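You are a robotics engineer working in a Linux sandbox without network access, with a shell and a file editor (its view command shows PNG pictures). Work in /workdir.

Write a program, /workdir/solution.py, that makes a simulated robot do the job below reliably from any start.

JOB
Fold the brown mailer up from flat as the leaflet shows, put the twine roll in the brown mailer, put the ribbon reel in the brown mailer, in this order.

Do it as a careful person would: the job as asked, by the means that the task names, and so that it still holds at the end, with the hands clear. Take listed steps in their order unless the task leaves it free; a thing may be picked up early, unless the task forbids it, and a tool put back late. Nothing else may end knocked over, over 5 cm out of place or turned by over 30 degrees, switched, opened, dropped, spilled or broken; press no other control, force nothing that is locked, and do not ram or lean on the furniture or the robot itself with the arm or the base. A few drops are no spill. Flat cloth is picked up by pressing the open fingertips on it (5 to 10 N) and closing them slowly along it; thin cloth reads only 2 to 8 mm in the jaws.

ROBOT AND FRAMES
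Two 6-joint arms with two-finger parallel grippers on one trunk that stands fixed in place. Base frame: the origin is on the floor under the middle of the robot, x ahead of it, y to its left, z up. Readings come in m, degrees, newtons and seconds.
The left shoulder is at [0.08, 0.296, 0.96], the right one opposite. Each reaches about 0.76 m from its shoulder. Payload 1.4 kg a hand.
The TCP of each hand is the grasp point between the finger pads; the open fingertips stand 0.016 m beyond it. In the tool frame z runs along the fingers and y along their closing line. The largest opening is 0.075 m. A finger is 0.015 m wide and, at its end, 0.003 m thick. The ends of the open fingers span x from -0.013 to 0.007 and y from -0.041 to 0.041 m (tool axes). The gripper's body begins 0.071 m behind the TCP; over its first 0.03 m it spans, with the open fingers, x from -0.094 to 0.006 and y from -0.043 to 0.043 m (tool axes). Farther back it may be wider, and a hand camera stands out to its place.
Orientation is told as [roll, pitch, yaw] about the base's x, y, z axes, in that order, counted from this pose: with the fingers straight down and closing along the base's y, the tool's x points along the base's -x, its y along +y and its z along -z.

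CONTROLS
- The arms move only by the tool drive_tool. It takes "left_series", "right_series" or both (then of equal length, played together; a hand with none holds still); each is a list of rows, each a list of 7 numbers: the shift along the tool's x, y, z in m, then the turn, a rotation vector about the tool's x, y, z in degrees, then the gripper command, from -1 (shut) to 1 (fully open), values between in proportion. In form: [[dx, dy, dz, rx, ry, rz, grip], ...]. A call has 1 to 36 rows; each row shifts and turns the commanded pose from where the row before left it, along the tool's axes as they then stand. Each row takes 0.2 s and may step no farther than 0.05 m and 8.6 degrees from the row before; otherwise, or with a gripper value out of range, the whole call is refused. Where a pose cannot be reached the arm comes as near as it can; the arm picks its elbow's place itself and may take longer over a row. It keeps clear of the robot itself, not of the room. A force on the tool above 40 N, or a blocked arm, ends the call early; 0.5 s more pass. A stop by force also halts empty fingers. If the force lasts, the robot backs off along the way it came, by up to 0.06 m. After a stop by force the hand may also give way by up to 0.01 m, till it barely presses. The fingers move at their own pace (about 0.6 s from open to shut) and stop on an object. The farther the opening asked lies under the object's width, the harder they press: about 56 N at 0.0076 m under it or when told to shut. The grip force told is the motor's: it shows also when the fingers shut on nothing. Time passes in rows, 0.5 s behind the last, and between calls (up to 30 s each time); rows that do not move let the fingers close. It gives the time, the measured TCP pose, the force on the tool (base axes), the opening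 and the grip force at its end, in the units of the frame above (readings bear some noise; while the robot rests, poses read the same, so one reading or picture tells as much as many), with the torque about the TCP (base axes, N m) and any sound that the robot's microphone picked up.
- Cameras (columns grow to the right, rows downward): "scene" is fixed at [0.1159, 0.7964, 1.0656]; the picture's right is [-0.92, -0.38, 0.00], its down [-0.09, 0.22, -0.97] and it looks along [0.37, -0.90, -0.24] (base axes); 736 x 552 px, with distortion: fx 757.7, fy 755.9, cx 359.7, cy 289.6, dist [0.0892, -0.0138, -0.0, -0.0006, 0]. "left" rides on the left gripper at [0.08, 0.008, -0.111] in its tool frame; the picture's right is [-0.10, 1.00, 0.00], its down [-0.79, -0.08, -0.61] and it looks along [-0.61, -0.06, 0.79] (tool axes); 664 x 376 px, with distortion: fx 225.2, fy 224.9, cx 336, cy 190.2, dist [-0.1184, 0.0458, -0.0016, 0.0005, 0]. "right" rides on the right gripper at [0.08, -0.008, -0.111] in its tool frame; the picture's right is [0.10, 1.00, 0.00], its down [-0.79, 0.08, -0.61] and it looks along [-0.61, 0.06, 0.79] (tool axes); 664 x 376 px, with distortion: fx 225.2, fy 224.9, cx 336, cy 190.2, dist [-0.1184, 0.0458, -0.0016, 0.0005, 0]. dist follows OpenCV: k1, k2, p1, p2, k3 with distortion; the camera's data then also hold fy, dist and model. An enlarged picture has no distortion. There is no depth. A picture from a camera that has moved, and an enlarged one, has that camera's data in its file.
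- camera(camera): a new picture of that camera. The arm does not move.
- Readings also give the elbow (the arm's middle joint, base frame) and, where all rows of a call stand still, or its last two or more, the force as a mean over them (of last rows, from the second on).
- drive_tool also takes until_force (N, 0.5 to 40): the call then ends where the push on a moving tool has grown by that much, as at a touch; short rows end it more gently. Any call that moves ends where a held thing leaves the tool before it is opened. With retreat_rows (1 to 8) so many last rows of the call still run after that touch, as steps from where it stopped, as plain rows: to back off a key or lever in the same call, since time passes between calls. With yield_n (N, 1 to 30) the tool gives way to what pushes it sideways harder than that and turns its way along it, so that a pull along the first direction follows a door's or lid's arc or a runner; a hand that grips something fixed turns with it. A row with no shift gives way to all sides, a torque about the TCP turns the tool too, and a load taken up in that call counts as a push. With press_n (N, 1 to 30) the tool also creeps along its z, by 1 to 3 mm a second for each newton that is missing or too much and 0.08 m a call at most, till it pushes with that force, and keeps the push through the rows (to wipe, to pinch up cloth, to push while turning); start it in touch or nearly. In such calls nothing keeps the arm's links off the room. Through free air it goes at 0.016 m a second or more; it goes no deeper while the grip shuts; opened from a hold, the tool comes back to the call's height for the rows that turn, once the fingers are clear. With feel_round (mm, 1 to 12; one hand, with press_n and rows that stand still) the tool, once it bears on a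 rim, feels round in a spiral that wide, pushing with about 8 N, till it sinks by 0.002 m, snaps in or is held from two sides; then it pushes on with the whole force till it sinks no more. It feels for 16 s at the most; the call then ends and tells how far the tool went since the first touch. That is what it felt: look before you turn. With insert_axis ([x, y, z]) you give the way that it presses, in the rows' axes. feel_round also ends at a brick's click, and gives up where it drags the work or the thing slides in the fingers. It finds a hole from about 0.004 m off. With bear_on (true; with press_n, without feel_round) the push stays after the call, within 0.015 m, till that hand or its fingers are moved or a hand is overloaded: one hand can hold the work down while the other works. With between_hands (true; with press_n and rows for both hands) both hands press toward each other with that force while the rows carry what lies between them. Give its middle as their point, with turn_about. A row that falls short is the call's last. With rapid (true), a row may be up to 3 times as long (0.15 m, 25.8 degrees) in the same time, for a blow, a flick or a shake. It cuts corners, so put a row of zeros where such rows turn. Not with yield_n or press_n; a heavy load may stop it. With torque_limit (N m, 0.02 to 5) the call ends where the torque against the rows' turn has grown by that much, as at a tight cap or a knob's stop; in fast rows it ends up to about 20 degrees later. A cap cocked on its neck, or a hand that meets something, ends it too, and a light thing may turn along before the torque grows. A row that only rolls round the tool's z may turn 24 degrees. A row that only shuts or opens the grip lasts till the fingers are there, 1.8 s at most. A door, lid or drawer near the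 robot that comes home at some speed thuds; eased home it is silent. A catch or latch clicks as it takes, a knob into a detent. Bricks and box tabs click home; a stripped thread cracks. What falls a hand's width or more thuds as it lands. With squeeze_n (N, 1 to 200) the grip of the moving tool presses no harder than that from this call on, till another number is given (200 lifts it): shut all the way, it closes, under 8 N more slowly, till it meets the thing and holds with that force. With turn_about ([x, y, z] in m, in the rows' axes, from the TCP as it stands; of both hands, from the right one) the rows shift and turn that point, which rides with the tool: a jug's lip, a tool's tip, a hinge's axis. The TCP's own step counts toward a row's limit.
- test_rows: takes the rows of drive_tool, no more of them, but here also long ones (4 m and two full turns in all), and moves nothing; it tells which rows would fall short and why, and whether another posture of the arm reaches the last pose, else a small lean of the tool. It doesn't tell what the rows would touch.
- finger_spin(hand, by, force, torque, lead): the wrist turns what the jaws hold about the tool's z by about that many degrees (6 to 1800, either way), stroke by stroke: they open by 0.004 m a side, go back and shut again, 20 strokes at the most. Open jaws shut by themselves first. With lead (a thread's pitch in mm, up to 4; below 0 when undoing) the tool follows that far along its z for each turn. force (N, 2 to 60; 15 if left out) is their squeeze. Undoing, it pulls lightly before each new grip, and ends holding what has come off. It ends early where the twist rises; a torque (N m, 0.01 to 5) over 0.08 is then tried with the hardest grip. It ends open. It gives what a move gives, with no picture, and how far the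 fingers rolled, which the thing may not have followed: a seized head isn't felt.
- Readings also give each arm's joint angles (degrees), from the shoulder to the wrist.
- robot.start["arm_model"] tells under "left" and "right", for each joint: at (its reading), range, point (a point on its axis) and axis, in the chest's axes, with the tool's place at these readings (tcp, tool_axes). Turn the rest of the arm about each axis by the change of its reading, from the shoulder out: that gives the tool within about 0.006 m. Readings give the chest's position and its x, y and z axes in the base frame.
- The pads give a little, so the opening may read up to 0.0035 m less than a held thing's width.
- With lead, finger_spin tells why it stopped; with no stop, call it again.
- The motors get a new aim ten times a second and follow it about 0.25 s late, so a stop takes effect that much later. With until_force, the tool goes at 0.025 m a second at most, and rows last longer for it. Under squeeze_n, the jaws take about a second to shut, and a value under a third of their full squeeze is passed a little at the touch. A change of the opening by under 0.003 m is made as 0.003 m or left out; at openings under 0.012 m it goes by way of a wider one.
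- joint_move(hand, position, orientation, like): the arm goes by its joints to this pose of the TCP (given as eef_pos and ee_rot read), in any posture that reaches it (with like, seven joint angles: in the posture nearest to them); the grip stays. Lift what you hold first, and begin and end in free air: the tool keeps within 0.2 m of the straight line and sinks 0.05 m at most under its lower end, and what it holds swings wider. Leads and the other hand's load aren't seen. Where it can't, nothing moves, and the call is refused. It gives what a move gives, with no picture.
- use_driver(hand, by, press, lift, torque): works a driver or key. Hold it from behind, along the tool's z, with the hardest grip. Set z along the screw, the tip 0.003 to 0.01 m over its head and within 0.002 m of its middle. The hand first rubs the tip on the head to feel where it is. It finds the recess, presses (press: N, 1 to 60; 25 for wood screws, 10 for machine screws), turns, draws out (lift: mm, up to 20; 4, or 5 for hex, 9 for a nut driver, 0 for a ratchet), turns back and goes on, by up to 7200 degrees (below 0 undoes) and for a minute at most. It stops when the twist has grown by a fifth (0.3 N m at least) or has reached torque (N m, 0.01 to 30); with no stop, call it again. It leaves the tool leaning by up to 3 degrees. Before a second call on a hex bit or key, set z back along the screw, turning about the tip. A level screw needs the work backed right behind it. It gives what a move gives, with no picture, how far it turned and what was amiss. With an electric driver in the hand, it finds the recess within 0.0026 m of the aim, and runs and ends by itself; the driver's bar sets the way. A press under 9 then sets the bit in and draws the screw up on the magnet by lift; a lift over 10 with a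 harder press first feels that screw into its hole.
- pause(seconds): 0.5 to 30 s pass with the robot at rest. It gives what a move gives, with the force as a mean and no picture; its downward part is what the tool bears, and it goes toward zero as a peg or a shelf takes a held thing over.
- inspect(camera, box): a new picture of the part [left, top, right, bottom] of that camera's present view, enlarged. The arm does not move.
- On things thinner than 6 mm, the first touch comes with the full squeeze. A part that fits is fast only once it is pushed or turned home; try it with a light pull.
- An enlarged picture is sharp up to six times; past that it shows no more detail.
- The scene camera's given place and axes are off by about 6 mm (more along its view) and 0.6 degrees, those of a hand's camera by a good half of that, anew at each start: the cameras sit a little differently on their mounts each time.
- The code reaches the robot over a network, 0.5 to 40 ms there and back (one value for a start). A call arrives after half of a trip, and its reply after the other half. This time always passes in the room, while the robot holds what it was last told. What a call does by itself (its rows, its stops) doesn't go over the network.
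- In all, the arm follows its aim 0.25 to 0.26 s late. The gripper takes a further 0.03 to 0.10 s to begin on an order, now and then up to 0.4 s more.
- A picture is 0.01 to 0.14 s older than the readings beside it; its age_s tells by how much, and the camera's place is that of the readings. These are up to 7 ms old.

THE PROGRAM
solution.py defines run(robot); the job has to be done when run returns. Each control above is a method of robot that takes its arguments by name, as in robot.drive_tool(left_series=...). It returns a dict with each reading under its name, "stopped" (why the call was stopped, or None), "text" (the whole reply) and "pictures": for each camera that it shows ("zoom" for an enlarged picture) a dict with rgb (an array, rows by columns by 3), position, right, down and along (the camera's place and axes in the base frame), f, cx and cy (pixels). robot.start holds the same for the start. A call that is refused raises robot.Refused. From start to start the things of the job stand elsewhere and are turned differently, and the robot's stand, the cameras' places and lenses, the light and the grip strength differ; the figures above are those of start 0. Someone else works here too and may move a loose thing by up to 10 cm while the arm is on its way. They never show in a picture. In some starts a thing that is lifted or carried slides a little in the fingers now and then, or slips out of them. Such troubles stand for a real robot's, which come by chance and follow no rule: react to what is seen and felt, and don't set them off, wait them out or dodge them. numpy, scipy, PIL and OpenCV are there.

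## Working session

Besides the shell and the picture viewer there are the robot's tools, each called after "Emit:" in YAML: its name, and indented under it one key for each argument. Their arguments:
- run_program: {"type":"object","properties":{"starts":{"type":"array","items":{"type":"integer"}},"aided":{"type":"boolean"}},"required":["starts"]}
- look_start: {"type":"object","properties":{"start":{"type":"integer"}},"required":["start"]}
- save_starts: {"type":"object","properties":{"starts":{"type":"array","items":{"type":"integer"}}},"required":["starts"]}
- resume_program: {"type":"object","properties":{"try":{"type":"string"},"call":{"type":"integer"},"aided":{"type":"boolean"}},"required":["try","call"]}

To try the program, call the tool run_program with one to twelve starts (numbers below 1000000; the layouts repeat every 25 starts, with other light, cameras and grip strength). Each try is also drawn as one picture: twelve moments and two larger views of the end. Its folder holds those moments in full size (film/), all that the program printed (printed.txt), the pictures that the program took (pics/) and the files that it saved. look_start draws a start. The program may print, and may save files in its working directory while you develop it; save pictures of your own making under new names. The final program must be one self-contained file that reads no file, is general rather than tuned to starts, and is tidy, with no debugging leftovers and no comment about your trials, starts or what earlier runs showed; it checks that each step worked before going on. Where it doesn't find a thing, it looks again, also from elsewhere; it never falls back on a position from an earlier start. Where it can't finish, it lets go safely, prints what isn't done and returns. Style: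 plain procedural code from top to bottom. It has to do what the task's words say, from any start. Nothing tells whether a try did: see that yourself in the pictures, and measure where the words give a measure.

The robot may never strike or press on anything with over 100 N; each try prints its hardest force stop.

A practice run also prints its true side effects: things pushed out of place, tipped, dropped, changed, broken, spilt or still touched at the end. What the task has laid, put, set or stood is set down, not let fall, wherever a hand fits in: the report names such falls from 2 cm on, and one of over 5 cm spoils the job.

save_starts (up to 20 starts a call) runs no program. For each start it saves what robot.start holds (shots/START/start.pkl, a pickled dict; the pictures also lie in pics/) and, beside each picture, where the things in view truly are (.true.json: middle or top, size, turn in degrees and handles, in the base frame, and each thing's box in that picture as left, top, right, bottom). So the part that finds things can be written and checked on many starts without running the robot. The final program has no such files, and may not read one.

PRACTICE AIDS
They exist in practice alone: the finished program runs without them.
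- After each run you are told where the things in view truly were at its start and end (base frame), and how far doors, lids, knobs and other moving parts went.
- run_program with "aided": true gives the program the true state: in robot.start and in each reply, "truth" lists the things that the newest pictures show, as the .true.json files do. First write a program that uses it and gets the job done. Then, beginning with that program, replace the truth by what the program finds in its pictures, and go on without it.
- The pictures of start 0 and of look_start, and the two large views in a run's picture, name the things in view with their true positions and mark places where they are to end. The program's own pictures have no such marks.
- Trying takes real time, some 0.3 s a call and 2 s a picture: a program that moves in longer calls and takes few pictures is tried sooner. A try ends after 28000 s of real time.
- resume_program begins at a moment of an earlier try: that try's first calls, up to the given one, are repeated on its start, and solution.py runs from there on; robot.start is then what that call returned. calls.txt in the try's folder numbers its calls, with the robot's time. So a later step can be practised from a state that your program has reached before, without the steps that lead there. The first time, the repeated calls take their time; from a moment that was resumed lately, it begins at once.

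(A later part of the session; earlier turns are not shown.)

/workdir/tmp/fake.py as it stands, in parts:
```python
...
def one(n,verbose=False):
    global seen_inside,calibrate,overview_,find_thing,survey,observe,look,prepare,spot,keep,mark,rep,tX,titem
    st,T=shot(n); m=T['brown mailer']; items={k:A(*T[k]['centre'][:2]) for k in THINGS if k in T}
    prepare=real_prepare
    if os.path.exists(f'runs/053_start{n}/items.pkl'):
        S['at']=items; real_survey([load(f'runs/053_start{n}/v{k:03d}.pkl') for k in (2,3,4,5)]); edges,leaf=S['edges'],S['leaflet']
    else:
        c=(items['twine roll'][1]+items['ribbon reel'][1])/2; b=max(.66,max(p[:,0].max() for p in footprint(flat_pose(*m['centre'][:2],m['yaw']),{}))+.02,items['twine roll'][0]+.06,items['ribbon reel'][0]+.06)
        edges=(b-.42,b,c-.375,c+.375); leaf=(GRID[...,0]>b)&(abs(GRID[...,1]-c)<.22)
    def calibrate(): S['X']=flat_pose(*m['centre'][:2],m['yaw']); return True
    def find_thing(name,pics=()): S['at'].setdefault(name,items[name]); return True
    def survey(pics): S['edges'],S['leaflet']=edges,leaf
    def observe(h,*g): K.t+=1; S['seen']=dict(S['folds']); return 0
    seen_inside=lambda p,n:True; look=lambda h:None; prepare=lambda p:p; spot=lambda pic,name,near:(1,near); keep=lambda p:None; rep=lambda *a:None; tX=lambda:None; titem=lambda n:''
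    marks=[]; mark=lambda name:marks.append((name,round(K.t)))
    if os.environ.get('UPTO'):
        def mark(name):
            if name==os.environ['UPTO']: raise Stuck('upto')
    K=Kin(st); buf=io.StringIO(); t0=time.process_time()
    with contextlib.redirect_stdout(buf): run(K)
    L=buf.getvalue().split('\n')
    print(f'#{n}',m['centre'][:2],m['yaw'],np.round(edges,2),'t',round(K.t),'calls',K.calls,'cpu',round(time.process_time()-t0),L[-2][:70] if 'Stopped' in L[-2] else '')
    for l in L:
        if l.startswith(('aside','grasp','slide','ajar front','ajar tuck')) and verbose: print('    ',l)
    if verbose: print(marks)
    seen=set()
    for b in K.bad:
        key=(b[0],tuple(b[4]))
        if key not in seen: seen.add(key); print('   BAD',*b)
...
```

```bash
cd /workdir && cat src/e_job.py; cat src/x_dbg.py
```

```text
# ---------------------------------------------------------------- carrying the two things

CARRY = {'twine roll': dict(hand='left', height=24, lean=40, place=(8, 36), entry=14),
         'ribbon reel': dict(hand='right', height=11, lean=31, place=(-6, -27), entry=8)}
PAD = (-4, 0, 10)


def carry_point(name, F, place, lean, opening=None):
    """The waypoint at which the middle of the thing's foot is at this place."""
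    return aim(CARRY[name]['hand'], F, A(*place) + A(0, 0, CARRY[name]['height']), stance(0, 0, lean), PAD, opening)


def above(lean):
    return A(-60 * sin(lean), 0, 60 + 60 * cos(lean))


def carry_margin(name, place, lean):
    R = stance(0, 0, lean)
    return margin(CARRY[name]['hand'], on_table(place), [((0, 0, 10), R), (above(lean) + A(0, 0, 20), R)])


def best_lean(name, *places):
    return max((0, 15, 30, 42), key=lambda a: min(12, *[carry_margin(name, p, a) for p in places]) - abs(a - 15) / 10)


def holding(name):
    return 35 < width(CARRY[name]['hand']) < 62


def sight(name, lean):
    """Look at a thing from above, or search for it. Tells how far it stands from where it was thought to be."""
    h, before = CARRY[name]['hand'], S['at'][name]
    approach(h, carry_point(name, on_table(before), above(lean), lean, 75), 0.83)
    score, S['at'][name] = spot(prepare(look(h)), name, before)
    print('sight', name, round(score, 2), S['at'][name] * 1000, titem(name))  # DEV
    if score > 0.7:
        return np.linalg.norm(S['at'][name] - before)
    retire(h)
    if not find_thing(name):
        raise Stuck(f'the {name} is not found')
    return np.inf


def pick(name, lean):
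    """One try at taking a thing into the fingers, with a last look just before they go round it."""
    h = CARRY[name]['hand']
    if sight(name, lean) > 0.02:
        return False
    F = on_table(S['at'][name])
    go(h, carry_point(name, F, (-8, 0, 45), lean))
    score, place = spot(prepare(look(h)), name, S['at'][name])
    print('  low', round(score, 2), place * 1000, titem(name))  # DEV
    if score > 0.7 and np.linalg.norm(place - S['at'][name]) > 0.008:
        S['at'][name] = place
        return False
    if go(h, carry_point(name, F, (0, 0, 0), lean), step=0.012, still=1):
        set_grip(h, 0, squeeze_n=15, still=4)
        rep(f'gripped {name} w{width(h):.1f} {titem(name)}', h, F, PAD)  # DEV
        if holding(name):
            return True
    release(name, lean)
    return False


def release(name, lean):
    """Open the fingers and lift them off, noting the place between them as the thing's."""
    h = CARRY[name]['hand']
    x, y, z = tip_place(h, on_table((0, 0)), PAD)
    S['at'][name] = A(x, y) / 1000
    set_grip(h, 75, still=3)
    go(h, carry_point(name, on_table(S['at'][name]), (-8, 0, max(z, 55)), lean), step=0.015)


def set_aside(name, place):
    h = CARRY[name]['hand']
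    for _ in range(8):
        lean = best_lean(name, S['at'][name], place)
        if not pick(name, lean):
            continue
        F = on_table(place)
        if go(h, carry_point(name, on_table(S['at'][name]), (0, 0, 17), lean), carry_point(name, F, (0, 0, 17), lean),
              step=0.02):
            go(h, carry_point(name, F, (0, 0, -2), lean), step=0.006, still=1)
        release(name, lean)
        sight(name, lean)
        if np.linalg.norm(S['at'][name] - place) < 0.015:
            return retire(h)
    raise Stuck(f'the {name} could not be set aside')


def make_room(now, *later):
    """Set aside whichever thing stands within the first outlines, if possible where the later ones miss it too."""
    near, back, right, left = S['edges']
    gaps = [distance_to(area(shapes)) for shapes in (now, *later)]
    x, y = GRID[..., 0], GRID[..., 1]
    for name, other in zip(THINGS, list(THINGS)[::-1]):
        if gaps[0][cell(S['at'][name])] > 0.04:
            continue
        free = (x > near + 0.05) & (x < back - 0.03) & (y > right + 0.05) & (y < left - 0.05)
        free &= (distance_to(S['leaflet']) > 0.06) & (np.linalg.norm(GRID - S['at'][other], axis=2) > 0.13)
        cost = np.linalg.norm(GRID - S['at'][name], axis=2) + 100 * np.maximum(0.05 - gaps[0], 0)
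        cost += sum(0.3 * (gap < 0.048) + 5 * np.maximum(0.056 - gap, 0) for gap in gaps)
        for place in GRID[free][np.argsort(cost[free])][:3000:5]:
            if max(carry_margin(name, place, lean) for lean in (15, 30)) > 8:
                break
        print('aside', name, S['at'][name], place, [round(float(g[cell(place)]), 3) for g in gaps])  # DEV
        if np.linalg.norm(place - S['at'][name]) > 0.02:
            set_aside(name, place)


def seen_inside(pic, name):
    """Whether the thing shows through the top of the mailer: the reel by its white flange, the twine roll by its
    green label or by its bright top with the reddish core."""
    R, t = S['X']
    rim = A(*[(u, v, 54) for u in np.linspace(-76, 76, 7) for v in (-43, 0, 43)]) / 1000 @ R.T + t
    opening = cv2.fillConvexPoly(np.zeros(pic['rgb'].shape[:2], np.uint8), cv2.convexHull(pixels(pic, rim)), 1, shift=3)
    opening = (opening > 0) & (pic['robot'] < 0.5)
    keep(pic)  # DEV
    if name == 'twine roll':
        radius, height, _ = THINGS[name]
        tops = A(*[(u, v, 1000 * (height + THICK)) for u in range(-56, 57, 2) for v in range(-28, 29, 2)]) / 1000 @ R.T + t
        rings = tops[:, None] + radius * A(0.12, 0.5, 0.75, 1.2)[:, None, None, None] * RING
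        q = project(pic, rings.reshape(-1, 3)).reshape(*rings.shape[:3], 2)
        red, light = sample(pic['red'], q), np.log(sample(pic['light'], q) + 3)
        core, edge = ramp(red[0].mean(1)[:, None] - red[1], 0.01, 0.04), ramp(light[2] - light[3], 0.03, 0.15)
        print('inside top', np.max(core.mean(1) * edge.mean(1)).round(2))  # DEV
        if np.max(core.mean(1) * edge.mean(1)) > 0.75:
            return True
        colour = pic['red'] < -0.1
    else:
        colour = (np.abs(pic['red']) < 0.09) & (pic['yellow'] < 0.2) & (pic['light'] > 1.3 * np.median(pic['light'][opening]))
    colour = cv2.morphologyEx((colour & opening).astype(np.uint8), cv2.MORPH_OPEN, np.ones((3, 3)))
    print('inside', name, colour.sum(), opening.sum())  # DEV
    return colour.sum() > 0.005 * opening.sum() > 0


def is_inside(name):
    """Look into the mailer from the front, and from its sides if need be."""
    h = CARRY[name]['hand']
    for y in (0, 50, -50):
        approach(h, aim(h, frame('floor'), (-40, y, 140), stance(0, 0, 30), opening=75))
        if seen_inside(look(h), name):
            return True
    return False


def put_in(name):
    """Carry a thing low to the mailer's side, lift it over the wall and set it down on the floor."""
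    h, lean, (x, y), entry = (CARRY[name][key] for key in ('hand', 'lean', 'place', 'entry'))
    beside = -190 * SIDE[h]
    for _ in range(8):
        look_at_side(h)
        F = frame('floor')
        if carry_margin(name, S['at'][name], lean) < 3:
            set_aside(name, (F[1] + F[0] @ A(10, 1.2 * beside, 0) / 1000)[:2])
        if not (pick(name, lean) or carry_margin(name, S['at'][name], lean) > 3 and pick(name, lean)):
            continue
        carried = go(h, carry_point(name, on_table(S['at'][name]), (0, 0, 17), lean),
                     carry_point(name, F, (x - entry, beside, 17), lean), step=0.025)
        carried = carried and go(h, carry_point(name, F, (x - entry, beside, 72), lean),
                                 carry_point(name, F, (x - entry, y, 72), lean), step=0.02, still=1)
        rep(f'over box w{width(h):.1f} {titem(name)}', h, F, PAD)  # DEV
        if carried and holding(name):
            if go(h, carry_point(name, F, (x - entry / 2, y, 30), lean), carry_point(name, F, (x, y, 10), lean), step=0.01):
                go(h, carry_point(name, F, (x, y, 1), lean), step=0.004, still=1)
            rep(f'set down w{width(h):.1f} {titem(name)}', h, F, PAD)  # DEV
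            set_grip(h, 2000 * THINGS[name][0] + 8, still=3)
            go(h, carry_point(name, F, (x - entry, y, 45), lean), carry_point(name, F, (x - entry - 10, y, 85), lean),
               step=0.012)
            rep(f'put {titem(name)}')  # DEV
        else:
            release(name, lean)
        if abs(tip_place(h, F)[1]) < 130 and is_inside(name):
            return retire(h)
    raise Stuck(f'the {name} does not stay in the fingers')


# ---------------------------------------------------------------- the job

def patch(X, u, v0, v1):
    """A rectangle on the table in the axes of the mailer at X, in mm."""
    return A((-u, v0, 0), (u, v0, 0), (u, v1, 0), (-u, v1, 0)) / 1000 @ X[0].T + X[1]


def sweep(X, goal, folds):
    """What the mailer and the hand that draws it pass over."""
    return [shape for pose in [X] + route(X, goal) for shape in footprint(pose, folds) + [patch(pose, 100, -135, -50)]]


def get_ready():
    """Calibrate, find the things, and choose where the mailer is to lie: first crosswise, then facing the robot."""
    for h in HANDS:
        jump(h, *home(h))
    if not any(calibrate() for _ in range(3)):
        raise Stuck('the flat mailer is not seen well enough')
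    tX()  # DEV
    pics = []
    for h in HANDS:
        pics += [overview(h, *view) for view in OVERVIEWS[:2]]
        retire(h)
    for name in THINGS:
        if not find_thing(name, pics):
            raise Stuck(f'the {name} is not found')
    survey(pics)
    near, back, right, left = S['edges']
    x = min(np.clip(near + 0.15, 0.39, 0.46), max(back - 0.225, 0.38))
    if abs(yaw_of(S['X'])) < 90:
        S['crosswise'], S['front hand'] = flat_pose(x, min(0.02, left - 0.38), 0), 'right'
    else:
        S['crosswise'], S['front hand'] = flat_pose(x, max(-0.02, right + 0.28), 180), 'left'
    S['facing'] = flat_pose(max(x, 0.44), np.clip((right + left) / 2, -0.02, 0.02), -90)
    print('edges', np.round(S['edges'], 3), S['X'][1], round(yaw_of(S['X'])), S['crosswise'][1], S['facing'][1])  # DEV


def fold_mailer():
    crosswise, facing, h = S['crosswise'], S['facing'], S['front hand']
    for_walls = [patch(crosswise, 120, -240, 430)] + footprint(crosswise, {})
    for_walls += sweep(crosswise, facing, {'front': 80, 'back': 70})
    for_sides = [patch(facing, 330, -140, 110), patch(facing, 150, 0, 400), patch(facing, 700, -400, -55)]

    make_room([shape for X in [S['X']] + route(S['X'], crosswise) for shape in footprint(X, {})], for_walls, for_sides)
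    mark('room')  # DEV
    slide_to(crosswise)
    for hand in HANDS:
        retire(hand)
    make_room(for_walls, for_sides)
    mark('station')  # DEV
    raise_front(h)
    mark('front')  # DEV
    raise_back(OTHER[h])
    mark('back')  # DEV
    move_mailer([h], facing)
    make_room(for_sides)
    mark('turned')  # DEV

    for h in ('right', 'left'):
        retire(OTHER[h])
        set_ajar(h, h + ' inner', (-12 * SIDE[h], 25, h == 'left'), 13)
    mark('ajar')  # DEV
    fold_ends()


def let_go():
    for h in HANDS:
        if h not in S['pins']:
            retire(h)
    for h in list(S['pins']):
        unpin(h)


def run(robot):
    setup(robot)
    S['robot'] = Count(robot)  # DEV
    to_do = ['fold the mailer'] + [f'put the {name} in the mailer' for name in THINGS]
    try:
        get_ready()
        mark('ready')  # DEV
        fold_mailer()
        to_do.pop(0)
        for name in THINGS:
            put_in(name)
            to_do.pop(0)
            mark(name[:5])  # DEV
        print('The mailer is folded, with the twine roll and the ribbon reel in it.')
    except (Stuck, robot.Refused) as why:
        let_go()
        print(f'Stopped, because {why}. Not done: {", ".join(to_do)}.')

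import pickle, os, time
np.set_printoptions(precision=2,suppress=True,linewidth=170)
def bright(pic,k=1):
    im=pic['rgb'].astype(float); g=np.log(0.45)/np.log(max(im.mean(),10)/255); im=(255*(im/255)**min(g,1)).astype(np.uint8)
    return cv2.resize(im[:,:,::-1],None,fx=k,fy=k)
def draw(pic,X=None,ang={},k=1,edges=True):
    im=bright(pic,k)
    if 'robot' in pic:
        cs,_=cv2.findContours(cv2.resize(pic['robot'],None,fx=k,fy=k).astype(np.uint8),cv2.RETR_LIST,cv2.CHAIN_APPROX_NONE); cv2.drawContours(im,cs,-1,(0,200,0),1)
    if X is None: return im
    T=panels(X,ang)
    for n,p in BLANK.items():
        R,t=T[n]
        for l in p['loops']:
            l=(l[:,None]+(np.roll(l,-1,0)-l)[:,None]*np.arange(6)[None,:,None]/6).reshape(-1,3)
            P=l@R.T+t; ok=in_view(pic,P,-30); q=np.round(((project(pic,P)+.5)*k-.5)*8).astype(np.int32)
            for i in range(len(q)):
                if ok[i] and ok[i-1]: cv2.line(im,tuple(map(int,q[i])),tuple(map(int,q[i-1])),(255,255,0),1,cv2.LINE_AA,3)
    if edges:
        for e in find_edges(pic,T,3)[1]: cv2.circle(im,(int((e[0]+.5)*k),int((e[1]+.5)*k)),1,(0,0,255),-1)
    return im
def mont(ims,cols=3,w=640,labels=None,path='/workdir/tmp/m1.png'):
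    ims=[cv2.resize(i,(w,int(i.shape[0]*w/i.shape[1])),interpolation=cv2.INTER_AREA) for i in ims]; h=max(i.shape[0] for i in ims)
    out=np.zeros((h*((len(ims)+cols-1)//cols),w*cols,3),np.uint8)
    for k,i in enumerate(ims):
        if labels: cv2.putText(i,str(labels[k]),(4,16),0,.55,(0,255,255),2)
        out[k//cols*h:k//cols*h+i.shape[0],k%cols*w:k%cols*w+w]=i
    cv2.imwrite(path,out)
class Fake:
    def __init__(s,start): s.start=start
def shot(s):
    import json,glob
    st=pickle.load(open(f'/workdir/shots/{s}/start.pkl','rb')); setup(Fake(st)); T={}
    for f in glob.glob(f'/workdir/shots/{s}/pics/*.true.json'):
        for t in json.load(open(f))['things']: T[t['name']]=t
    return st,T
SH={'front':'F','back':'B','lid':'lid','tuck':'tuck'}
TN={'front':'front wall','back':'back wall','lid':'lid','tuck':'tuck flap'}
for _h in HANDS:
    for _a,_b,_c in (('front ear','front ear','fe'),('back ear','back ear','be'),('wing','lid wing','w'),('outer','outer wall','o'),('top','wall top','t'),('inner','inner wall','i')):
        TN[_h+' '+_a]=_h+' '+_b; SH[_h+' '+_a]=_h[0]+_c
def truth():
    T={t['name']:t for t in (S['last'].get('truth') or [])}
    if S.get('truth'): T={t['name']:t for t in S['truth']}; S['last']['truth']=S['truth']; S['truth']=None
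    return T
def tfolds():
    T=truth(); return {k:T['brown mailer '+n]['now'] for k,n in TN.items() if 'brown mailer '+n in T}
def tX():
    m=truth().get('brown mailer')
    if not m: return None
    R,t=flat_pose(*m['centre'][:2],m['yaw'])
    if 'gauge' not in S: Q=S['X'][0]@R.T; S['gauge']=(Q,S['X'][1]-Q@t)
    Q,d=S['gauge']; return Q@R,Q@t+d
def rep(tag,h=None,F=None,tip=(-4,0,16)):
    f=tfolds(); P=S.setdefault('shown',{}); s=' '.join(f'{SH[k]}{v:.0f}' for k,v in f.items() if abs(v-P.get(k,0))>1.4); P.update({k:v for k,v in f.items() if abs(v-P.get(k,0))>1.4}); e=ms=''
    if h: F=F or S['X']; e=f" {h[0]}:{np.round(tip_place(h,F,tip)).astype(int).tolist()} f{np.round(F[0].T@S['last'][h+'_ft_force']).astype(int).tolist()}".replace(', ',',')
    X=tX()
    if X:
        m=truth()['brown mailer']; d=np.round(S['X'][0].T@(X[1]-S['X'][1])*1000+[0,0,(m['centre'][2]-.7415)*1000]).astype(int); dy=wrap(yaw_of(X)-yaw_of(S['X']))
        if np.abs(d).max()>1 or abs(dy)>1.2 or m['tilt']: ms=f"M{d.tolist()} y{dy:.0f} t{m['tilt']}".replace(', ',',')
    if ms==S.get('ms'): ms=''
    else: S['ms']=ms
    snd=[l[:80] for l in S['last']['text'].split('\n') if 'sound' in l or 'heard' in l]
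    print(tag,'|',s,'|',ms,e,*snd)
def keep(pic):
    S['n']=S.get('n',0)+1
    pickle.dump((dict({k:v for k,v in pic.items() if k not in ('red','yellow','light','warm','card','robot')}),tX(),tfolds(),{k:S[k] for k in ('arm','offset','mount','cast','X','folds')}),open(f"v{S['n']:03d}.pkl",'wb'))
def cheat(cam):
    pic=look(cam); S['folds'].update(tfolds()); X=tX()
    F=fit([pic],X,S['folds'],{k:2 for k,v in S['folds'].items() if v>3},(4,4,1,.3,.3,2),(6,4,3,3))
    S['X']=flat_pose(*F['X'][1][:2],yaw_of(F['X'])); keep(pic)
    print('  seen',cam,S['X'][1][:2]*1000,round(yaw_of(S['X']),1),'vs truth',(F['X'][1]-X[1])*1000,round(wrap(yaw_of(F['X'])-yaw_of(X)),1),F['hits'],round(F['share'],2))
class Count:
    def __init__(s,r,n=0): s.r=r; s.n=n; s.start=r.start; s.Refused=r.Refused
    def __getattr__(s,k):
        def f(**kw):
            out=getattr(s.r,k)(**kw); s.n+=1; return out
        return f
def mark(name):
    print('== MARK',name,'call',S['robot'].n,'t',S['last']['time_s'])
    pickle.dump(({k:v for k,v in S.items() if k not in ('robot','truth','picture')},S['robot'].n),open(f'{name}.pkl','wb'))
def restore(robot,run,name):
    import glob
    D,n=pickle.load(open(glob.glob(f'/workdir/runs/{run}*/{name}.pkl')[0],'rb')); S.update(D); S['robot']=Count(robot,n)

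def titem(name):
    t=truth().get(name)
    if not t or 'gauge' not in S: return ''
    Q,d=S['gauge']; return f"true{np.round((Q@A(*t['centre'])+d-[0,0,TABLE])*1000).astype(int).tolist()} tilt{t.get('tilt')}"
def told(pic,F):
    keep(pic); X=tX(); f=tfolds()
    e=f"d{np.round(F['X'][0].T@(F['X'][1]-X[1])*1000).astype(int).tolist()} y{wrap(yaw_of(F['X'])-yaw_of(X)):.1f}".replace(', ',',') if X else ''
    print(f"  SEE{S['n']}",pic['camera'],np.round(F['X'][1][:2]*1000).astype(int).tolist(),round(yaw_of(F['X'])),e,F['hits'],round(F['share'],2),' '.join(f"{SH[k]}{F['folds'][k]:.0f}"+(f"/{f[k]:.0f}" if k in f and abs(f[k]-F['folds'][k])>2.5 else '') for k in F['doubt']))
import builtins,sys
def print(*a,**k):
    if os.environ.get('OFFLINE') or os.getcwd()=='/workdir': return builtins.print(*a,**k)
    with open('log.txt','a') as f: builtins.print(*a,**k,file=f)
    if str(a[0]).startswith(('Stopped','The mailer')): builtins.print(*a,**k)
def fine(tag,h=None,F=None,tip=(-4,0,16)):
    f=tfolds(); P=S.setdefault('fine',{}); S.setdefault('shown',{}).update(f)
    ch={k:v for k,v in f.items() if abs(v-P.get(k,0))>0.55 and k not in ('lid','tuck') and not k.endswith('wing')}; P.update(ch)
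    rep(tag+' '+' '.join(f'{SH[k]}{v:.1f}' for k,v in ch.items()),h,F,tip)
```

```bash
cd /workdir && sed -i 's/global seen_inside,calibrate/global sticks_out,seen_inside,calibrate/; s/    seen_inside=lambda p,n:True;/    sticks_out=lambda h,w:False; seen_inside=lambda p,n:True;/' tmp/fake.py && time python3 tmp/fake.py "[0,19,21,3,5,23,20]" 2>&1 | tail -40; cat src/c_find.py
```

```text
#0 [0.504, 0.139] 169.0 [ 0.3   0.74 -0.3   0.48] t 921 calls 544 cpu 10 
#19 [0.387, 0.114] 49.0 [ 0.24  0.66 -0.25  0.5 ] t 918 calls 544 cpu 8 
#21 [0.521, -0.139] 114.0 [ 0.27  0.72 -0.41  0.34] t 923 calls 544 cpu 9 
   BAD left -1 [41.0, 34.0, 141.0, -10.0, 97.0, 42.0] [0.27, 0.11, 0.7] ['pushed']
#3 [0.489, -0.023] -95.0 [ 0.34  0.76 -0.39  0.36] t 958 calls 557 cpu 12 
#5 [0.379, -0.084] -137.0 [ 0.24  0.66 -0.47  0.28] t 917 calls 544 cpu 11 
#23 [0.423, -0.119] 13.0 [ 0.26  0.63 -0.4   0.37] t 920 calls 544 cpu 13 
#20 [0.365, -0.041] -126.0 [ 0.24  0.66 -0.42  0.33] t 919 calls 544 cpu 9 


# ---------------------------------------------------------------- the table and the two things

THINGS = {'twine roll': (0.025, 0.038, 0.005), 'ribbon reel': (0.027, 0.020, 0)}
RING = A(*[(cos(a), sin(a), 0) for a in range(0, 360, 20)])
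OVERVIEWS = ((0.33, 0.28, -4), (0.36, 0.28, 28), (0.42, 0.12, 5), (0.42, 0.4, 15))


def ramp(v, low, high):
    return np.clip((v - low) / (high - low), 0, 1)


def prepare(pic):
    """Mark what the robot and the mailer cover in a picture."""
    mailer = silhouette(pic, panels(S['X'], S['folds']))
    pic['covered'] = np.maximum(pic['robot'], cv2.dilate(mailer, np.ones((7, 7))))
    return pic


def likeness(pic, name, places, gap):
    """From 0 to 1, how much the picture looks as if the thing stood at each of the places."""
    radius, height, rounding = THINGS[name]
    foot = np.c_[places, np.full(len(places), TABLE)][:, None]
    behind = np.sum((pic['position'] - foot) * RING, 2) < radius
    level = foot + A(0, 0, 1) * np.where(behind, height - rounding, rounding)[..., None]
    points = np.stack([level + (radius - gap) * RING, level + (radius + gap) * RING,
                       foot + A(0, 0, height) + 0.45 * radius * RING], 1)
    q = project(pic, points.reshape(-1, 3)).reshape(*points.shape[:3], 2)
    seen = in_view(pic, points.reshape(-1, 3), 2).reshape(q.shape[:3]) & (sample(pic['covered'], q) < 0.5)
    red, yellow, light = (sample(pic[k], q).transpose(1, 0, 2) for k in ('red', 'yellow', 'light'))
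    light = np.log(light + 3)
    contrast = np.sqrt((red[0] - red[1]) ** 2 + (yellow[0] - yellow[1]) ** 2 + 0.04 * (light[0] - light[1]) ** 2)
    outline = ramp(contrast, 0.03, 0.1) * ramp(red[1], 0.04, 0) * ramp(yellow[1], 0.25, 0.18)
    if name == 'twine roll':
        top = ramp(red[2] + yellow[2], 0.15, 0.27) * ramp(red[2], 0.35, 0.28) * ramp(red[2], 0.03, 0.08)
    else:
        top = ramp(light[2] - np.median(light[1], 1)[:, None], -0.05, 0.15) * ramp(red[2], -0.025, 0)
        top *= ramp(yellow[2], 0.2, 0.15) * ramp(yellow[2], 0, 0.035)
    return np.prod([np.mean(valid * score, 1) / np.maximum(np.mean(valid, 1), 0.75)
                    for valid, score in ((seen[:, 0] & seen[:, 1], outline), (seen[:, 2], top))], 0)


def spot(pic, name, near=None):
    """How well the thing is seen, and where on the table."""
    places = GRID[::2, ::2].reshape(-1, 2)
    places = places[(np.abs(places[:, 0] - 0.48) < 0.3) & (np.abs(places[:, 1]) < 0.56)]
    if near is not None:
        places = places[np.linalg.norm(places - near, axis=1) < 0.15]
    coarse = likeness(pic, name, places, 0.008)
    steps = np.arange(-0.012, 0.0121, 0.001)
    around = places[np.argmax(coarse)] + np.stack(np.meshgrid(steps, steps), 2).reshape(-1, 2)
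    fine = likeness(pic, name, around, 0.004)
    return (coarse.max() + fine.max()) / 2, np.average(around, 0, np.maximum(fine - 0.85 * fine.max(), 0) + 1e-9)


def overview(h, x, y, lean):
    approach(h, (A(x, -SIDE[h] * y, 1), stance(0, 0, lean), 0))
    return prepare(look(h))


def find_thing(name, pics=()):
    """Note where a thing stands, looking from more and more places until it is plainly seen."""
    found = [spot(pic, name) for pic in pics]
    for view in OVERVIEWS[2 if pics else 0:]:
        for h in HANDS if name == 'twine roll' else HANDS[::-1]:
            if not any(score > 0.8 for score, _ in found):
                found.append(spot(overview(h, *view), name))
                retire(h)
    score, place = max(found, key=lambda sighting: sighting[0])
    print('found', name, np.round([f[0] for f in found], 2), place * 1000, titem(name))  # DEV
    S['at'][name] = place
    return score > 0.6


def area(shapes):
    """The cells of the grid under these outlines."""
    mask = np.zeros(GRID.shape[:2], np.uint8)
    for shape in shapes:
        cv2.fillPoly(mask, [np.round((shape[:, 1::-1] - GRID[0, 0, ::-1]) / CELL * 8).astype(np.int32)], 1, shift=3)
    return mask > 0


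def cell(places):
    index = np.round((places[..., :2] - GRID[0, 0]) / CELL).astype(int)
    return tuple(np.clip(index, 0, A(*GRID.shape[:2]).astype(int) - 1).T)


def footprint(X, folds):
    return [BLANK[name]['loops'][0] @ R.T + t for name, (R, t) in panels(X, folds).items()]


def distance_to(cells):
    return cv2.distanceTransform((~cells).astype(np.uint8), cv2.DIST_L2, 5) * CELL


def table_colours(pics):
    """The colours of the table's plane as most pictures show them, its brightness being 1."""
    views = []
    for pic in pics:
        covered, seen = from_above(pic, pic['covered'], 0)
        layers = np.array([from_above(pic, pic[k], 0)[0] for k in ('red', 'yellow', 'light')])
        seen &= covered < 0.5
        middle = seen & (np.abs(GRID[..., 0] - 0.48) < 0.14) & (np.abs(GRID[..., 1]) < 0.27)
        if middle.any():
            layers[2] /= np.median(layers[2][middle])
            views.append(np.where(seen, layers, np.inf))
    views = np.sort(views, 0)
    return np.take_along_axis(views, np.maximum(np.isfinite(views).sum(0) - 1, 0)[None] // 2, 0)[0]


def survey(pics):
    """Find the table's edges and the leaflet that stands at its back."""
    red, yellow, light = table_colours(pics)
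    x, y, seen = GRID[:, 0, 0], GRID[0, :, 1], np.isfinite(red)
    for place in S['at'].values():
        seen &= np.linalg.norm(GRID - place, axis=2) > 0.06
    foreign = seen & ((np.abs(red + 0.05) > 0.1) | (np.abs(yellow + 0.025) > 0.1))

    def share(cells, band, axis):
        return np.compress(band, cells, axis).sum(axis) / np.maximum(np.compress(band, seen, axis).sum(axis), 6)

    near = x[(x < 0.45) & (share(foreign, np.abs(y) < 0.25, 1) > 0.6)].max(initial=x[seen.any(1)][0])
    left = y[(y > 0.2) & (share(foreign, np.abs(x - near - 0.2) < 0.15, 0) > 0.7)].min(initial=0.6)
    floor = share(seen & (red > 0.3), np.abs(x - near - 0.06) < 0.04, 0) > 0.5
    right = y[(y < -0.15) & floor].max(initial=-1)
    right = right if right > -1 else min(place[1] for place in S['at'].values()) - 0.05
    white = seen & (light > 1.35) & (red + yellow > 0) & (GRID[..., 0] > near + 0.3) & (y > right) & (y < left)
    white = cv2.morphologyEx(white.astype(np.uint8), cv2.MORPH_OPEN, np.ones((2, 6))) > 0
    S['leaflet'] = np.maximum.accumulate(white, 0)
    S['edges'] = near, x[white.any(1)].min(initial=0.8), right, left


# ---------------------------------------------------------------- keeping track of the mailer

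def match(pic, X, folds):
    loose = {name: 10 for name, angle in folds.items() if angle and not name.endswith('ear')}
    return fit([pic], X, folds, loose, (10, 10, 1.5, 0.3, 0.3, 4), (16, 12, 8, 6, 4, 3, 3))


def merit(F):
    return F['hits'] * (1.5 - 0.5 / max(F['share'], 0.01))


def search_near(pic):
    """Poses within about 12 cm of the last known one whose outline covers the most card."""
    card, steps = (2 * pic['card'] - 1) * (1 - pic['robot']), np.arange(-0.12, 0.121, 0.024)
    poses = [flat_pose(S['X'][1][0] + dx, S['X'][1][1] + dy, yaw_of(S['X']) + turn)
             for dx in steps for dy in steps for turn in (-20, 0, 20)]
    return sorted(poses, key=lambda X: -np.sum(card * silhouette(pic, panels(X, S['folds']))))[:4]


def observe(h, *guesses):
    """Update the mailer's pose from a new picture, and note how its flaps are seen to stand.
    The guesses are other ways that they may stand. Tells how far it lay from where it was thought to be."""
    states = [{**S['folds'], **guess} for guess in ({}, *guesses)]
    for camera in (h, 'scene', OTHER[h]):
        pic = look(camera)
        best = max((match(pic, S['X'], folds) for folds in states), key=merit)
        if best['share'] < 0.7 and not S['pins']:
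            poses = search_near(pic) if S['folds'] else search_flat(pic, range(0, 360, 4))
            best = max([best] + [match(pic, X, folds) for X in poses for folds in states], key=merit)
        told(pic, best)  # DEV
        if best['share'] > 0.55 and best['hits'] > 40:
            moved = np.linalg.norm((best['X'][1] - S['X'][1])[:2])
            S.update(X=flat_pose(*best['X'][1][:2], yaw_of(best['X'])), seen=best['folds'], picture=pic)
            return moved
    raise Stuck('the mailer is no longer seen as it should stand')


def adopt(*flaps):
    """Take these flaps to stand as they were last seen. Gives the first one's angle."""
    S['folds'].update({flap: S['seen'][flap] for flap in flaps if flap in S['seen']})
    return S['folds'].get(flaps[0], 0)


def ear_contrast(pic, name, folds):
    """From 0 to 1, how plainly the picture shows an edge where an ear's free edges would be with these folds."""
    (R, t), ear = panels(S['X'], folds)[name], BLANK[name]
    free = np.all(np.abs(ear['points'][:, :2]) > (0.089, 0.06), 1)
    P, along = ear['points'][free] @ R.T + t, ear['tangents'][free] @ R.T
    q = project(pic, P)
    across = unit(project(pic, P + 1e-4 * along) - q)[:, ::-1] * (1, -1)
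    light = np.log(sample(pic['light'], q[:, None] + np.arange(-4, 5)[:, None] * across[:, None]) + 3)
    step = np.abs(light[:, 3:] - light[:, :-3]).max(1)
    return np.mean(ramp(step, 0.08, 0.25) * in_view(pic, P, 4) * (sample(pic['robot'], q) < 0.5))


def sticks_out(h, wall):
    """Whether the last picture shows a wall's ear standing out to the side, and not folded in."""
    name = f'{h} {wall} ear'
    outside, inside = (max(ear_contrast(S['picture'], name, {wall: upright, name: angle})
                           for angle in angles for upright in (62, 70, 78, 86))
                       for angles in (range(-70, 50, 4), range(74, 112, 4)))
    print('  ear seen', name, round(inside, 2), round(outside, 2))  # DEV
    return outside > max(1.25 * inside, 0.07)
real	1m14.912s
user	1m13.986s
sys	0m0.396s
```

```bash
cd /workdir && cat src/b_vis.py src/c_cal.py
```

```text
# ---------------------------------------------------------------- the blank

THICK = 0.003


def make_blank():
    """Panels in mm: u along the box, v toward the lid. Each has its parent, hinge and outline."""
    ear = [(85, 54.4), (127.6, 54.6), (131.3, 58.5), (131.3, 86.5), (106.6, 100.5), (85, 102.2)]
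    wing = [(77, 107), (83.9, 108.2), (91.4, 111.7), (99.5, 118.5), (107.6, 128.1), (120.1, 148.7),
            (120, 180.8), (77, 196.6)]
    outer = [(88.2, -51.5), (94, -52.7), (141.3, -52.7), (141.3, 52.7), (94, 52.7), (88.2, 51.5)]
    top = [(141.3, -48.8), (148.2, -48.4), (148.2, 48.4), (141.3, 48.8)]
    inner = [(148.2, -48.4), (197.8, -45.6), (197.8, -10), (200.6, -8), (200.6, 8), (197.8, 10),
             (197.8, 45.6), (148.2, 48.4)]

    def both(half):
        return half + [(-u, v) for u, v in half[::-1] if u]

    parts = {
        'base': (None, (0, 0), (1, 0), both([(88.2, -51.5), (88.2, 51.5)])),
        'front': ('base', (0, -51.5), (-1, 0),
                  both([(0, -93.2), (5.5, -94.6), (9.6, -98.6), (10.9, -104), (85, -104), (85, -51.5)])),
        'back': ('base', (0, 51.5), (1, 0), both([(84.8, 51.5), (84.8, 104.5)])),
        'lid': ('back', (0, 104.5), (1, 0), both([(77, 104.5), (77, 204.5)])),
        'tuck': ('lid', (0, 204.5), (1, 0),
                 both([(72, 204.5), (72, 228), (70.6, 236.1), (65.8, 243.4), (58.6, 248), (50.6, 249.7)]))}
    for h, s in SIDE.items():
        for name, parent, hinge, shape in (
                ('front ear', 'front', 85, [(u, -v) for u, v in ear]), ('back ear', 'back', 85, ear),
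                ('wing', 'lid', 77, wing), ('outer', 'base', 88.2, outer),
                ('top', h + ' outer', 141.3, top), ('inner', h + ' top', 148.2, inner)):
            parts[h + ' ' + name] = parent, (s * hinge, 0), (0, -s), [(s * u, v) for u, v in shape]
    blank = {}
    for name, (parent, point, axis, shape) in parts.items():
        shape = np.array(shape, float)
        if cv2.contourArea(shape.astype(np.float32), True) < 0:
            shape = shape[::-1]
        loops = [shape]
        if name == 'base':
            loops += [A([-1, 1], [1, 1], [1, -1], [-1, -1]) * [2.35, 10.85] + [u, 0] for u in (-81.2, 81.2)]
        loops = [np.c_[loop / 1000, np.full(len(loop), THICK / 2)] for loop in loops]
        points, tangents = [], []
        for loop in loops:
            for a, b in zip(loop, np.roll(loop, -1, 0)):
                n = max(1, round(np.linalg.norm(b - a) / 0.004))
                points += [a + (b - a) * (i + 0.5) / n for i in range(n)]
                tangents += [unit(b - a)] * n
        blank[name] = dict(parent=parent, point=A(*point, THICK * 500) / 1000, axis=A(*axis, 0), loops=loops,
                           points=np.array(points), tangents=np.array(tangents),
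                           chain=blank[parent]['chain'] + [name] if parent else [])
    return blank


BLANK = make_blank()


def panels(X, folds):
    """The pose of every panel, from the base's pose and the folds in degrees."""
    T = {'base': X}
    for name, p in BLANK.items():
        if p['parent']:
            R, t = T[p['parent']]
            Q = rot(*(p['axis'] * folds.get(name, 0.)))
            T[name] = R @ Q, t + R @ (p['point'] - Q @ p['point'])
    return T


# ---------------------------------------------------------------- pictures

def camera_pose(pic):
    return np.stack([pic['right'], pic['down'], pic['along']], 1), np.array(pic['position'])


def corrected(pic, offset, mount):
    """Where the camera of a picture stood, given the arm's joint offsets and the mount's error."""
    R, t = pic['told']
    if pic['camera'] in HANDS:
        q, (p, Q), _ = pic['arms'][pic['camera']]
        p1, Q1 = shifted(pic['camera'], q, (p, Q), offset)
        R, t = Q1 @ Q.T @ R, p1 + Q1 @ Q.T @ (t - p)
    return R @ rot(*mount[3:]), t + R @ mount[:3] / 1000


def place_camera(pic):
    R, pic['position'] = corrected(pic, S['offset'].get(pic['camera']), S['mount'][pic['camera']])
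    pic['right'], pic['down'], pic['along'] = R.T
    return pic


def project(pic, P):
    P = np.atleast_2d(P) - pic['position']
    z = P @ pic['along']
    x, y = P @ pic['right'] / z, P @ pic['down'] / z
    k1, k2, p1, p2 = pic.get('dist', np.zeros(5))[:4]
    r2 = x * x + y * y
    g = 1 + k1 * r2 + k2 * r2 * r2
    x, y = x * g + 2 * p1 * x * y + p2 * (r2 + 2 * x * x), y * g + p1 * (r2 + 2 * y * y) + 2 * p2 * x * y
    return np.stack([pic['f'] * x + pic['cx'], pic.get('fy', pic['f']) * y + pic['cy']], 1)


def in_view(pic, P, margin=0):
    d = np.atleast_2d(P) - pic['position']
    z, q, size = d @ pic['along'], project(pic, P), A(*pic['rgb'].shape[1::-1])
    return ((z > 0.02) & (np.linalg.norm(d, axis=1) < 2.4 * z)
            & np.all((q > margin) & (q < size - 1 - margin), 1))


def sample(image, q):
    q = np.clip(q, -1e4, 1e4).astype(np.float32)
    grid = q.reshape(q.shape[0], -1, 2)
    return cv2.remap(image, grid[..., 0], grid[..., 1], cv2.INTER_LINEAR,
                     borderMode=cv2.BORDER_REPLICATE).reshape(q.shape[:-1])


def pixels(pic, P):
    """Fixed-point pixels for drawing; what lies beside or behind the camera goes far out of the picture."""
    d = P - pic['position']
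    z = d @ pic['along']
    ahead = np.linalg.norm(d - z[:, None] * pic['along'], axis=1) / 2.3 + 1e-3
    return np.round(project(pic, P + np.maximum(ahead - z, 0)[:, None] * pic['along']) * 8).astype(np.int32)


def hand_parts(opening):
    """The hand as convex lumps, in the tool's axes."""
    def block(xs, ys, zs):
        return [(x, y, z) for x in xs for y in ys for z in zs]

    parts = [block((-96, 8), (-48, 48), (-60, -84)), block((-78, -10), (-34, 34), (-84, -200)),
             block((-20, 90), (-6, 6), (-112, -128))]
    for s in (-1, 1):
        levels = [block(xs, (s * opening / 2, s * (opening / 2 + thick)), (z,)) for xs, thick, z in (
            ((-10, 1), 3, 16), ((-33, 4), 14, -15), ((-50, 5), 20, -26), ((-92, 7), 30, -41), ((-92, 7), 30, -60))]
        parts += [a + b for a, b in zip(levels, levels[1:])]
    return [np.array(part, float) / 1000 for part in parts]


def robot_mask(pic):
    """Where the robot may hide the table."""
    mask = np.zeros(pic['rgb'].shape[:2], np.uint8)
    cube = A(*[(x, y, z) for x in (-1, 1) for y in (-1, 1) for z in (-1, 1)])
    for h, (q, pose, opening) in pic['arms'].items():
        p, R = shifted(h, q, pose, S['offset'][h])
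        parts = [part @ R.T + p for part in hand_parts(opening)]
        if h == pic['camera']:
            parts = parts[:2] + parts[3:]
        else:
            points = forward(h, q + S['offset'][h])[2]
            parts += [np.r_[a + 0.032 * cube, b + 0.032 * cube] for a, b in zip(points[1:], points[2:])]
            parts.append((A(0.09, 0, -0.12) + 0.018 * cube) @ R.T + p)
        for part in parts:
            if ((part - pic['position']) @ pic['along']).max() > 0.01:
                cv2.fillConvexPoly(mask, cv2.convexHull(pixels(pic, part)), 1, shift=3)
    spare = int(min(pic['f'] * (0.03 if pic['camera'] in HANDS else 0.006), 30))
    return cv2.dilate(mask, np.ones((2 * spare + 1,) * 2)).astype(np.float32)


def read_colours(pic):
    image = cv2.GaussianBlur(pic['rgb'].astype(np.float32), (0, 0), 0.8)
    L, cast = np.log(image + 3), np.float32(S['cast'].get(pic['camera'], (0, 0)))
    pic['red'], pic['yellow'] = L[..., 0] - L[..., 1] - cast[0], L[..., 1] - L[..., 2] - cast[1]
    pic['light'] = image.mean(2)
    pic['warm'] = pic['red'] + pic['yellow']
    pic['card'] = np.clip((pic['warm'] + 0.02) / 0.38, 0, 1) * np.clip((0.45 - pic['red']) / 0.18, 0, 1)


def develop(pic, camera):
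    pic = {k: np.array(v) if isinstance(v, list) else v for k, v in pic.items()}
    pic.update(camera=camera, told=camera_pose(pic), arms={h: (joints(h), reading(h), width(h)) for h in HANDS})
    place_camera(pic)
    read_colours(pic)
    pic['robot'] = robot_mask(pic)
    return pic


def wait(seconds):
    S['last'] = S['robot'].pause(seconds=seconds)


def look(camera):
    """A picture, taken once the camera's arm has come to rest."""
    for _ in range(4 if camera in HANDS else 0):
        before = reading(camera)[0]
        wait(0.5)
        if np.linalg.norm(reading(camera)[0] - before) < 0.0005:
            break
    reply = S['robot'].camera(camera=camera)
    S['truth'] = reply.get('truth')  # DEV
    return develop(reply['pictures'][camera], camera)


# ---------------------------------------------------------------- fitting the mailer to pictures

def silhouette(pic, T):
    mask = np.zeros(pic['rgb'].shape[:2], np.uint8)
    for name, (R, t) in T.items():
        loops = [(a[:, None] + (np.roll(a, -1, 0) - a)[:, None] * np.arange(4)[:, None] / 4).reshape(-1, 3)
                 for a in BLANK[name]['loops']]
        for face in (-THICK / 2, THICK / 2):
            cv2.fillPoly(mask, [pixels(pic, (a + A(0, 0, face)) @ R.T + t) for a in loops], 1, shift=3)
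    return mask.astype(np.float32)


def find_edges(pic, T, reach):
    """Points of the model's outline, with the card's edge found near each, its normal and its panel."""
    P = np.vstack([BLANK[n]['points'] @ R.T + t for n, (R, t) in T.items()])
    along = np.vstack([BLANK[n]['tangents'] @ R.T for n, (R, t) in T.items()])
    face = np.vstack([np.tile(R[:, 2], (len(BLANK[n]['points']), 1)) for n, (R, t) in T.items()])
    names = np.concatenate([[n] * len(BLANK[n]['points']) for n in T])
    outward = unit(np.cross(along, P - pic['position']))
    outward *= np.sign(np.sum(outward * np.cross(along, face), 1))[:, None]
    P = P + face * np.sign(np.sum(outward * face, 1))[:, None] * THICK / 2
    ok = in_view(pic, P, 4)
    q = np.where(ok[:, None], project(pic, P), 0)
    t = unit(project(pic, P + 1e-4 * along) - q)
    n = project(pic, P + 1e-4 * outward) - q
    n = unit(n - t * np.sum(n * t, 1)[:, None])
    mask = silhouette(pic, T)
    ok &= (sample(mask, q + 2.5 * n) < 0.3) & (sample(mask, q + 4 * n) < 0.3) & (sample(mask, q - 2 * n) > 0.5)
    P, q, n, t, names = P[ok], q[ok], n[ok], t[ok], names[ok]
    if not len(P):
        return P, q, n, names, names
    due = names[sample(pic['robot'], q) < 0.5]
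    k = 8
    s = np.arange(-reach - k / 2, reach + k / 2 + 0.1, 0.5)
    line = q[:, None] + s[:, None] * n[:, None]
    profile = sum(sample(pic['card'], line + j * t[:, None]) for j in (-1.5, 0, 1.5)) / 3
    total, i = np.cumsum(np.c_[np.zeros(len(P)), profile], 1), np.arange(k, len(s) - k)
    drop = ((total[:, i] - total[:, i - k]) - (total[:, i + k + 1] - total[:, i + 1])) / k
    drop[:, :] *= sample(pic['robot'], line[:, i]) < 0.5
    best = i[np.argmax(drop * (1 - 0.3 * (s[i] / reach) ** 2), 1)]
    window = profile[np.arange(len(P))[:, None], best[:, None] + np.arange(-k, k + 1)]
    high, low = window[:, :3].mean(1), window[:, -3:].mean(1)
    part = np.clip((window - low[:, None]) / np.maximum(high - low, 0.05)[:, None], 0, 1)
    edge = q + (s[best] + 0.5 * (part.sum(1) - k - 0.5))[:, None] * n
    ok = (drop[np.arange(len(P)), best - k] > 0.35) & (high > 0.55)
    ok &= np.all((edge > 4) & (edge < A(*mask.shape[::-1]) - 5), 1)
    return P[ok], edge[ok], n[ok], names[ok], due


def fit(pics, X, folds, loose, spread, reaches=(24, 24, 16, 10, 6, 4, 3, 3)):
    """Fit the pose and the loose folds ({name: degrees of doubt}) to the card's outline.
    spread is the doubt about the pose: three shifts in mm and three turns in degrees."""
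    folds, names = dict(folds), list(loose)
    prior = np.r_[A(*spread[:3]) / 1000, np.radians([*spread[3:], *loose.values()])] ** -2.
    moved = np.zeros(len(prior))
    for reach in reaches:
        T, rows, gaps, found, due = panels(X, folds), [], [], [], []
        for pic in pics:
            scale = max(1, pic['f'] / 400)
            P, edge, n, panel, wanted = find_edges(pic, T, int(np.ceil(reach * scale ** (1 if reach > 4 else 0.5))))
            q = project(pic, P)
            G = np.stack([np.sum((project(pic, P + 1e-5 * d) - q) * n, 1) / 1e-5 for d in np.eye(3)], 1)
            J = np.c_[G, np.cross(P - X[1], G), np.zeros((len(P), len(names)))]
            for j, name in enumerate(names):
                R, t = T[name]
                arm = np.cross(R @ BLANK[name]['axis'], P - R @ BLANK[name]['point'] - t)
                J[:, 6 + j] = np.sum(arm * G, 1) * np.isin(panel, [c for c in BLANK if name in BLANK[c]['chain']])
            rows.append(J / scale)
            gaps.append(np.sum((edge - q) * n, 1) / scale)
            found.append(panel)
            due.append(wanted)
        J, gap, noise, d = np.vstack(rows), np.concatenate(gaps), max(0.6, reach / 6), np.zeros(len(prior))
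        for k in range(8):
            w = (1 + ((gap - J @ d) / (noise * (3 if k < 2 else 1))) ** 2) ** (-1. if k < 5 else -2.) / (3 * noise) ** 2
            H = J.T @ (J * w[:, None]) + np.diag(prior)
            d = np.linalg.solve(H, J.T @ (w * gap) - moved * prior)
        moved += d
        X = rot(*np.degrees(d[3:6])) @ X[0], X[1] + d[:3]
        for j, name in enumerate(names):
            folds[name] = folds.get(name, 0.) + np.degrees(d[6 + j])
    found, due, cov = np.concatenate(found)[np.abs(gap - J @ d) < 1.5], np.concatenate(due), np.linalg.inv(H)
    return dict(X=X, folds=folds, cov=cov, hits=len(found), share=len(found) / max(len(due), 1),
                doubt={name: np.degrees(cov[6 + j, 6 + j] ** 0.5) for j, name in enumerate(names)},
                found={name: int(np.sum(found == name)) for name in BLANK},
                due={name: int(np.sum(due == name)) for name in BLANK})


CELL = 0.004
GRID = np.stack(np.meshgrid(np.arange(0.1, 0.9, CELL), np.arange(-0.6, 0.7, CELL), indexing='ij'), 2)


def from_above(pic, layer, height):
    """A layer of the picture as it lies on a level plane, and which cells are in plain view."""
    P = np.c_[GRID.reshape(-1, 2), np.full(GRID[..., 0].size, TABLE + height)]
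    q = project(pic, P).reshape(GRID.shape)
    return sample(layer, q), in_view(pic, P, 2).reshape(GRID.shape[:2]) & (sample(pic['robot'], q) < 0.5)


def search_flat(pic, yaws):
    """Likely poses of the flat blank anywhere on the table, the best first."""
    card, seen = from_above(pic, 2 * pic['card'] - 1, THICK)
    card, found = np.pad(np.where(seen, card, 0).astype(np.float32), 70), []
    for yaw in yaws:
        shape = np.zeros((141, 141), np.uint8)
        for p in BLANK.values():
            corners = (p['loops'][0] @ rot(z=yaw).T)[:, 1::-1] / CELL + 70
            cv2.fillPoly(shape, [np.round(corners * 8).astype(np.int32)], 1, shift=3)
        pattern = 2 * shape.astype(np.float32) - cv2.dilate(shape, np.ones((11, 11)))
        score = cv2.matchTemplate(card, pattern, cv2.TM_CCORR)
        peak = np.unravel_index(np.argmax(score), score.shape)
        found.append((score[peak], yaw, peak))
    found.sort(reverse=True)
    return [flat_pose(*GRID[peak], yaw) for i, (_, yaw, peak) in enumerate(found)
            if all(abs(wrap(yaw - better[1])) > 6 for better in found[:i])][:4]


def learn_cast(pic, T):
    """The camera's colour cast, from the known colour of the card."""
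    card = (cv2.erode(silhouette(pic, T), np.ones((9, 9))) > 0) & (pic['robot'] < 0.5)
    if pic['camera'] not in S['cast'] and card.sum() > 2000:
        S['cast'][pic['camera']] = np.median(pic['red'][card]) - 0.16, np.median(pic['yellow'][card]) - 0.27


# ---------------------------------------------------------------- calibration on the flat blank

VIEWS = ((0, 0, 0), (0, -22, 12), (0, 20, 25), (0, 48, 0), (30, 40, 10), (50, 15, 0), (90, -10, 0), (90, -25, 20),
         (80, 0, 25), (45, -10, 20), (0, -5, 28), (-35, 15, 10))
FREE = (20, 20, 20, 5, 5, 5)


def view_pose(h, target, R, distance=0.26):
    """A pose with these axes from which the hand's camera sees the target, fingers well above the table."""
    sight = R @ A(-0.35, 0, 0.94)
    p = target - distance * sight - R @ A(0.08, 0, -0.111)
    lowest = min((part @ R.T + p)[:, 2].min() for part in hand_parts(0))
    return p + sight / sight[2] * max(0, TABLE + 0.085 - lowest), R


def sight_flat(pic, near=None):
    """The flat blank's pose as this picture alone tells it."""
    yaws = range(0, 360, 4) if near is None else yaw_of(near) + np.arange(-12, 13, 4)
    for X in search_flat(pic, yaws) + ([] if near is None else [near]):
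        F = fit([pic], X, {}, {}, FREE)
        if F['hits'] > 90 and F['share'] > 0.75:
            learn_cast(pic, panels(F['X'], {}))
            return F
    return None


def find_flat():
    """The flat blank's pose to within a few centimetres."""
    for h in (None, 'right', 'left'):
        if h:
            approach(h, (*view_pose(h, A(0.48, 0, TABLE), stance(0, 0, 15), 0.33), 0))
        F = sight_flat(look(h or 'scene'))
        if h:
            retire(h)
        if F:
            return flat_pose(*F['X'][1][:2], yaw_of(F['X']))
    return None


def solve_errors(views, X):
    """Joint offsets, camera mounts and the blank's pose that best explain all views of it."""
    weights = [np.linalg.inv(np.linalg.cholesky(F['cov'] + play(pic, F))) for pic, F in views]

    def unpack(x):
        return (dict(left=x[0:6], right=x[6:12]), dict(left=x[12:18], right=x[18:24], scene=x[24:30]),
                flat_pose(X[1][0] + x[30] / 1000, X[1][1] + x[31] / 1000, yaw_of(X) + x[32]))

    def misfit(x):
        offset, mount, (R, t) = unpack(x)
        out = []
        for (pic, F), weight in zip(views, weights):
            Rc, tc = corrected(pic, offset.get(pic['camera']), mount[pic['camera']])
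            Rp, tp = camera_pose(pic)
            Q = Rp @ Rc.T
            out.append(weight @ np.r_[tp + Q @ (t - tc) - F['X'][1], np.radians(rotvec(Q @ R @ F['X'][0].T))])
        prior = np.r_[[0.7, 0.7, 1.5, 2.5, 2.5, 2.5] * 2, [3.5, 3.5, 5, 0.4, 0.4, 0.4] * 2, 6, 6, 10, 0.7, 0.7, 0.7,
                      50, 50, 10]
        return np.r_[np.concatenate(out), x / prior]

    solution = least_squares(misfit, np.zeros(33), loss='soft_l1', f_scale=2.5)
    S['offset'], S['mount'], S['X'] = unpack(solution.x)
    return np.sqrt(np.mean(solution.fun[:-33].reshape(-1, 6) ** 2, 1))


def play(pic, F):
    """How much a camera's place wavers from view to view, as a doubt about what it sees."""
    d = F['X'][1] - pic['position']
    lever = np.eye(6)
    lever[:3, 3:] = np.cross(np.eye(3), d).T
    return lever @ np.diag(np.r_[[0.0008] * 3, np.radians([0.12] * 3)] ** 2) @ lever.T


def calibrate():
    """Learn the errors of arms and cameras from many views of the flat blank. False if it moved meanwhile."""
    X = find_flat()
    if X is None:
        return False
    first = look('scene')
    views = [(first, sight_flat(first, X))]
    target = np.clip(X[1] + X[0] @ A(0, 0.05, 0), [0.42, -0.08, 0], [0.5, 0.08, 1])
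    for h in HANDS:
        s = SIDE[h]
        for az, tilt, lean in VIEWS:
            poses = [view_pose(h, target - k * A(0.02, 0.02 * s, 0), stance(s * az, s * tilt, lean)) for k in range(5)]
            poses = [pose for pose in poses if inverse(h, *pose)[1] > 8]
            if poses and go(h, *swing(h, *poses[0], 0), step=0.045):
                pic = look(h)
                views.append((pic, sight_flat(pic, X)))
        retire(h)
    last = look('scene')
    views.append((last, sight_flat(last, X)))
    if views[0][1] and views[-1][1]:
        before, after = (project(last, BLANK['base']['points'] @ F['X'][0].T + F['X'][1]) for _, F in (views[0], views[-1]))
        if np.linalg.norm(after - before, axis=1).mean() > 2.5:
            return False
    views = [view for view in views if view[1]]
    if len(views) < 10:
        return False
    misfit = solve_errors(views, X)
    print('misfit', np.round(np.sort(misfit)[-4:], 1), len(views))  # DEV
    return all(sum(pic['camera'] == h and m < 3 for (pic, F), m in zip(views, misfit)) >= 5 for h in HANDS)
```

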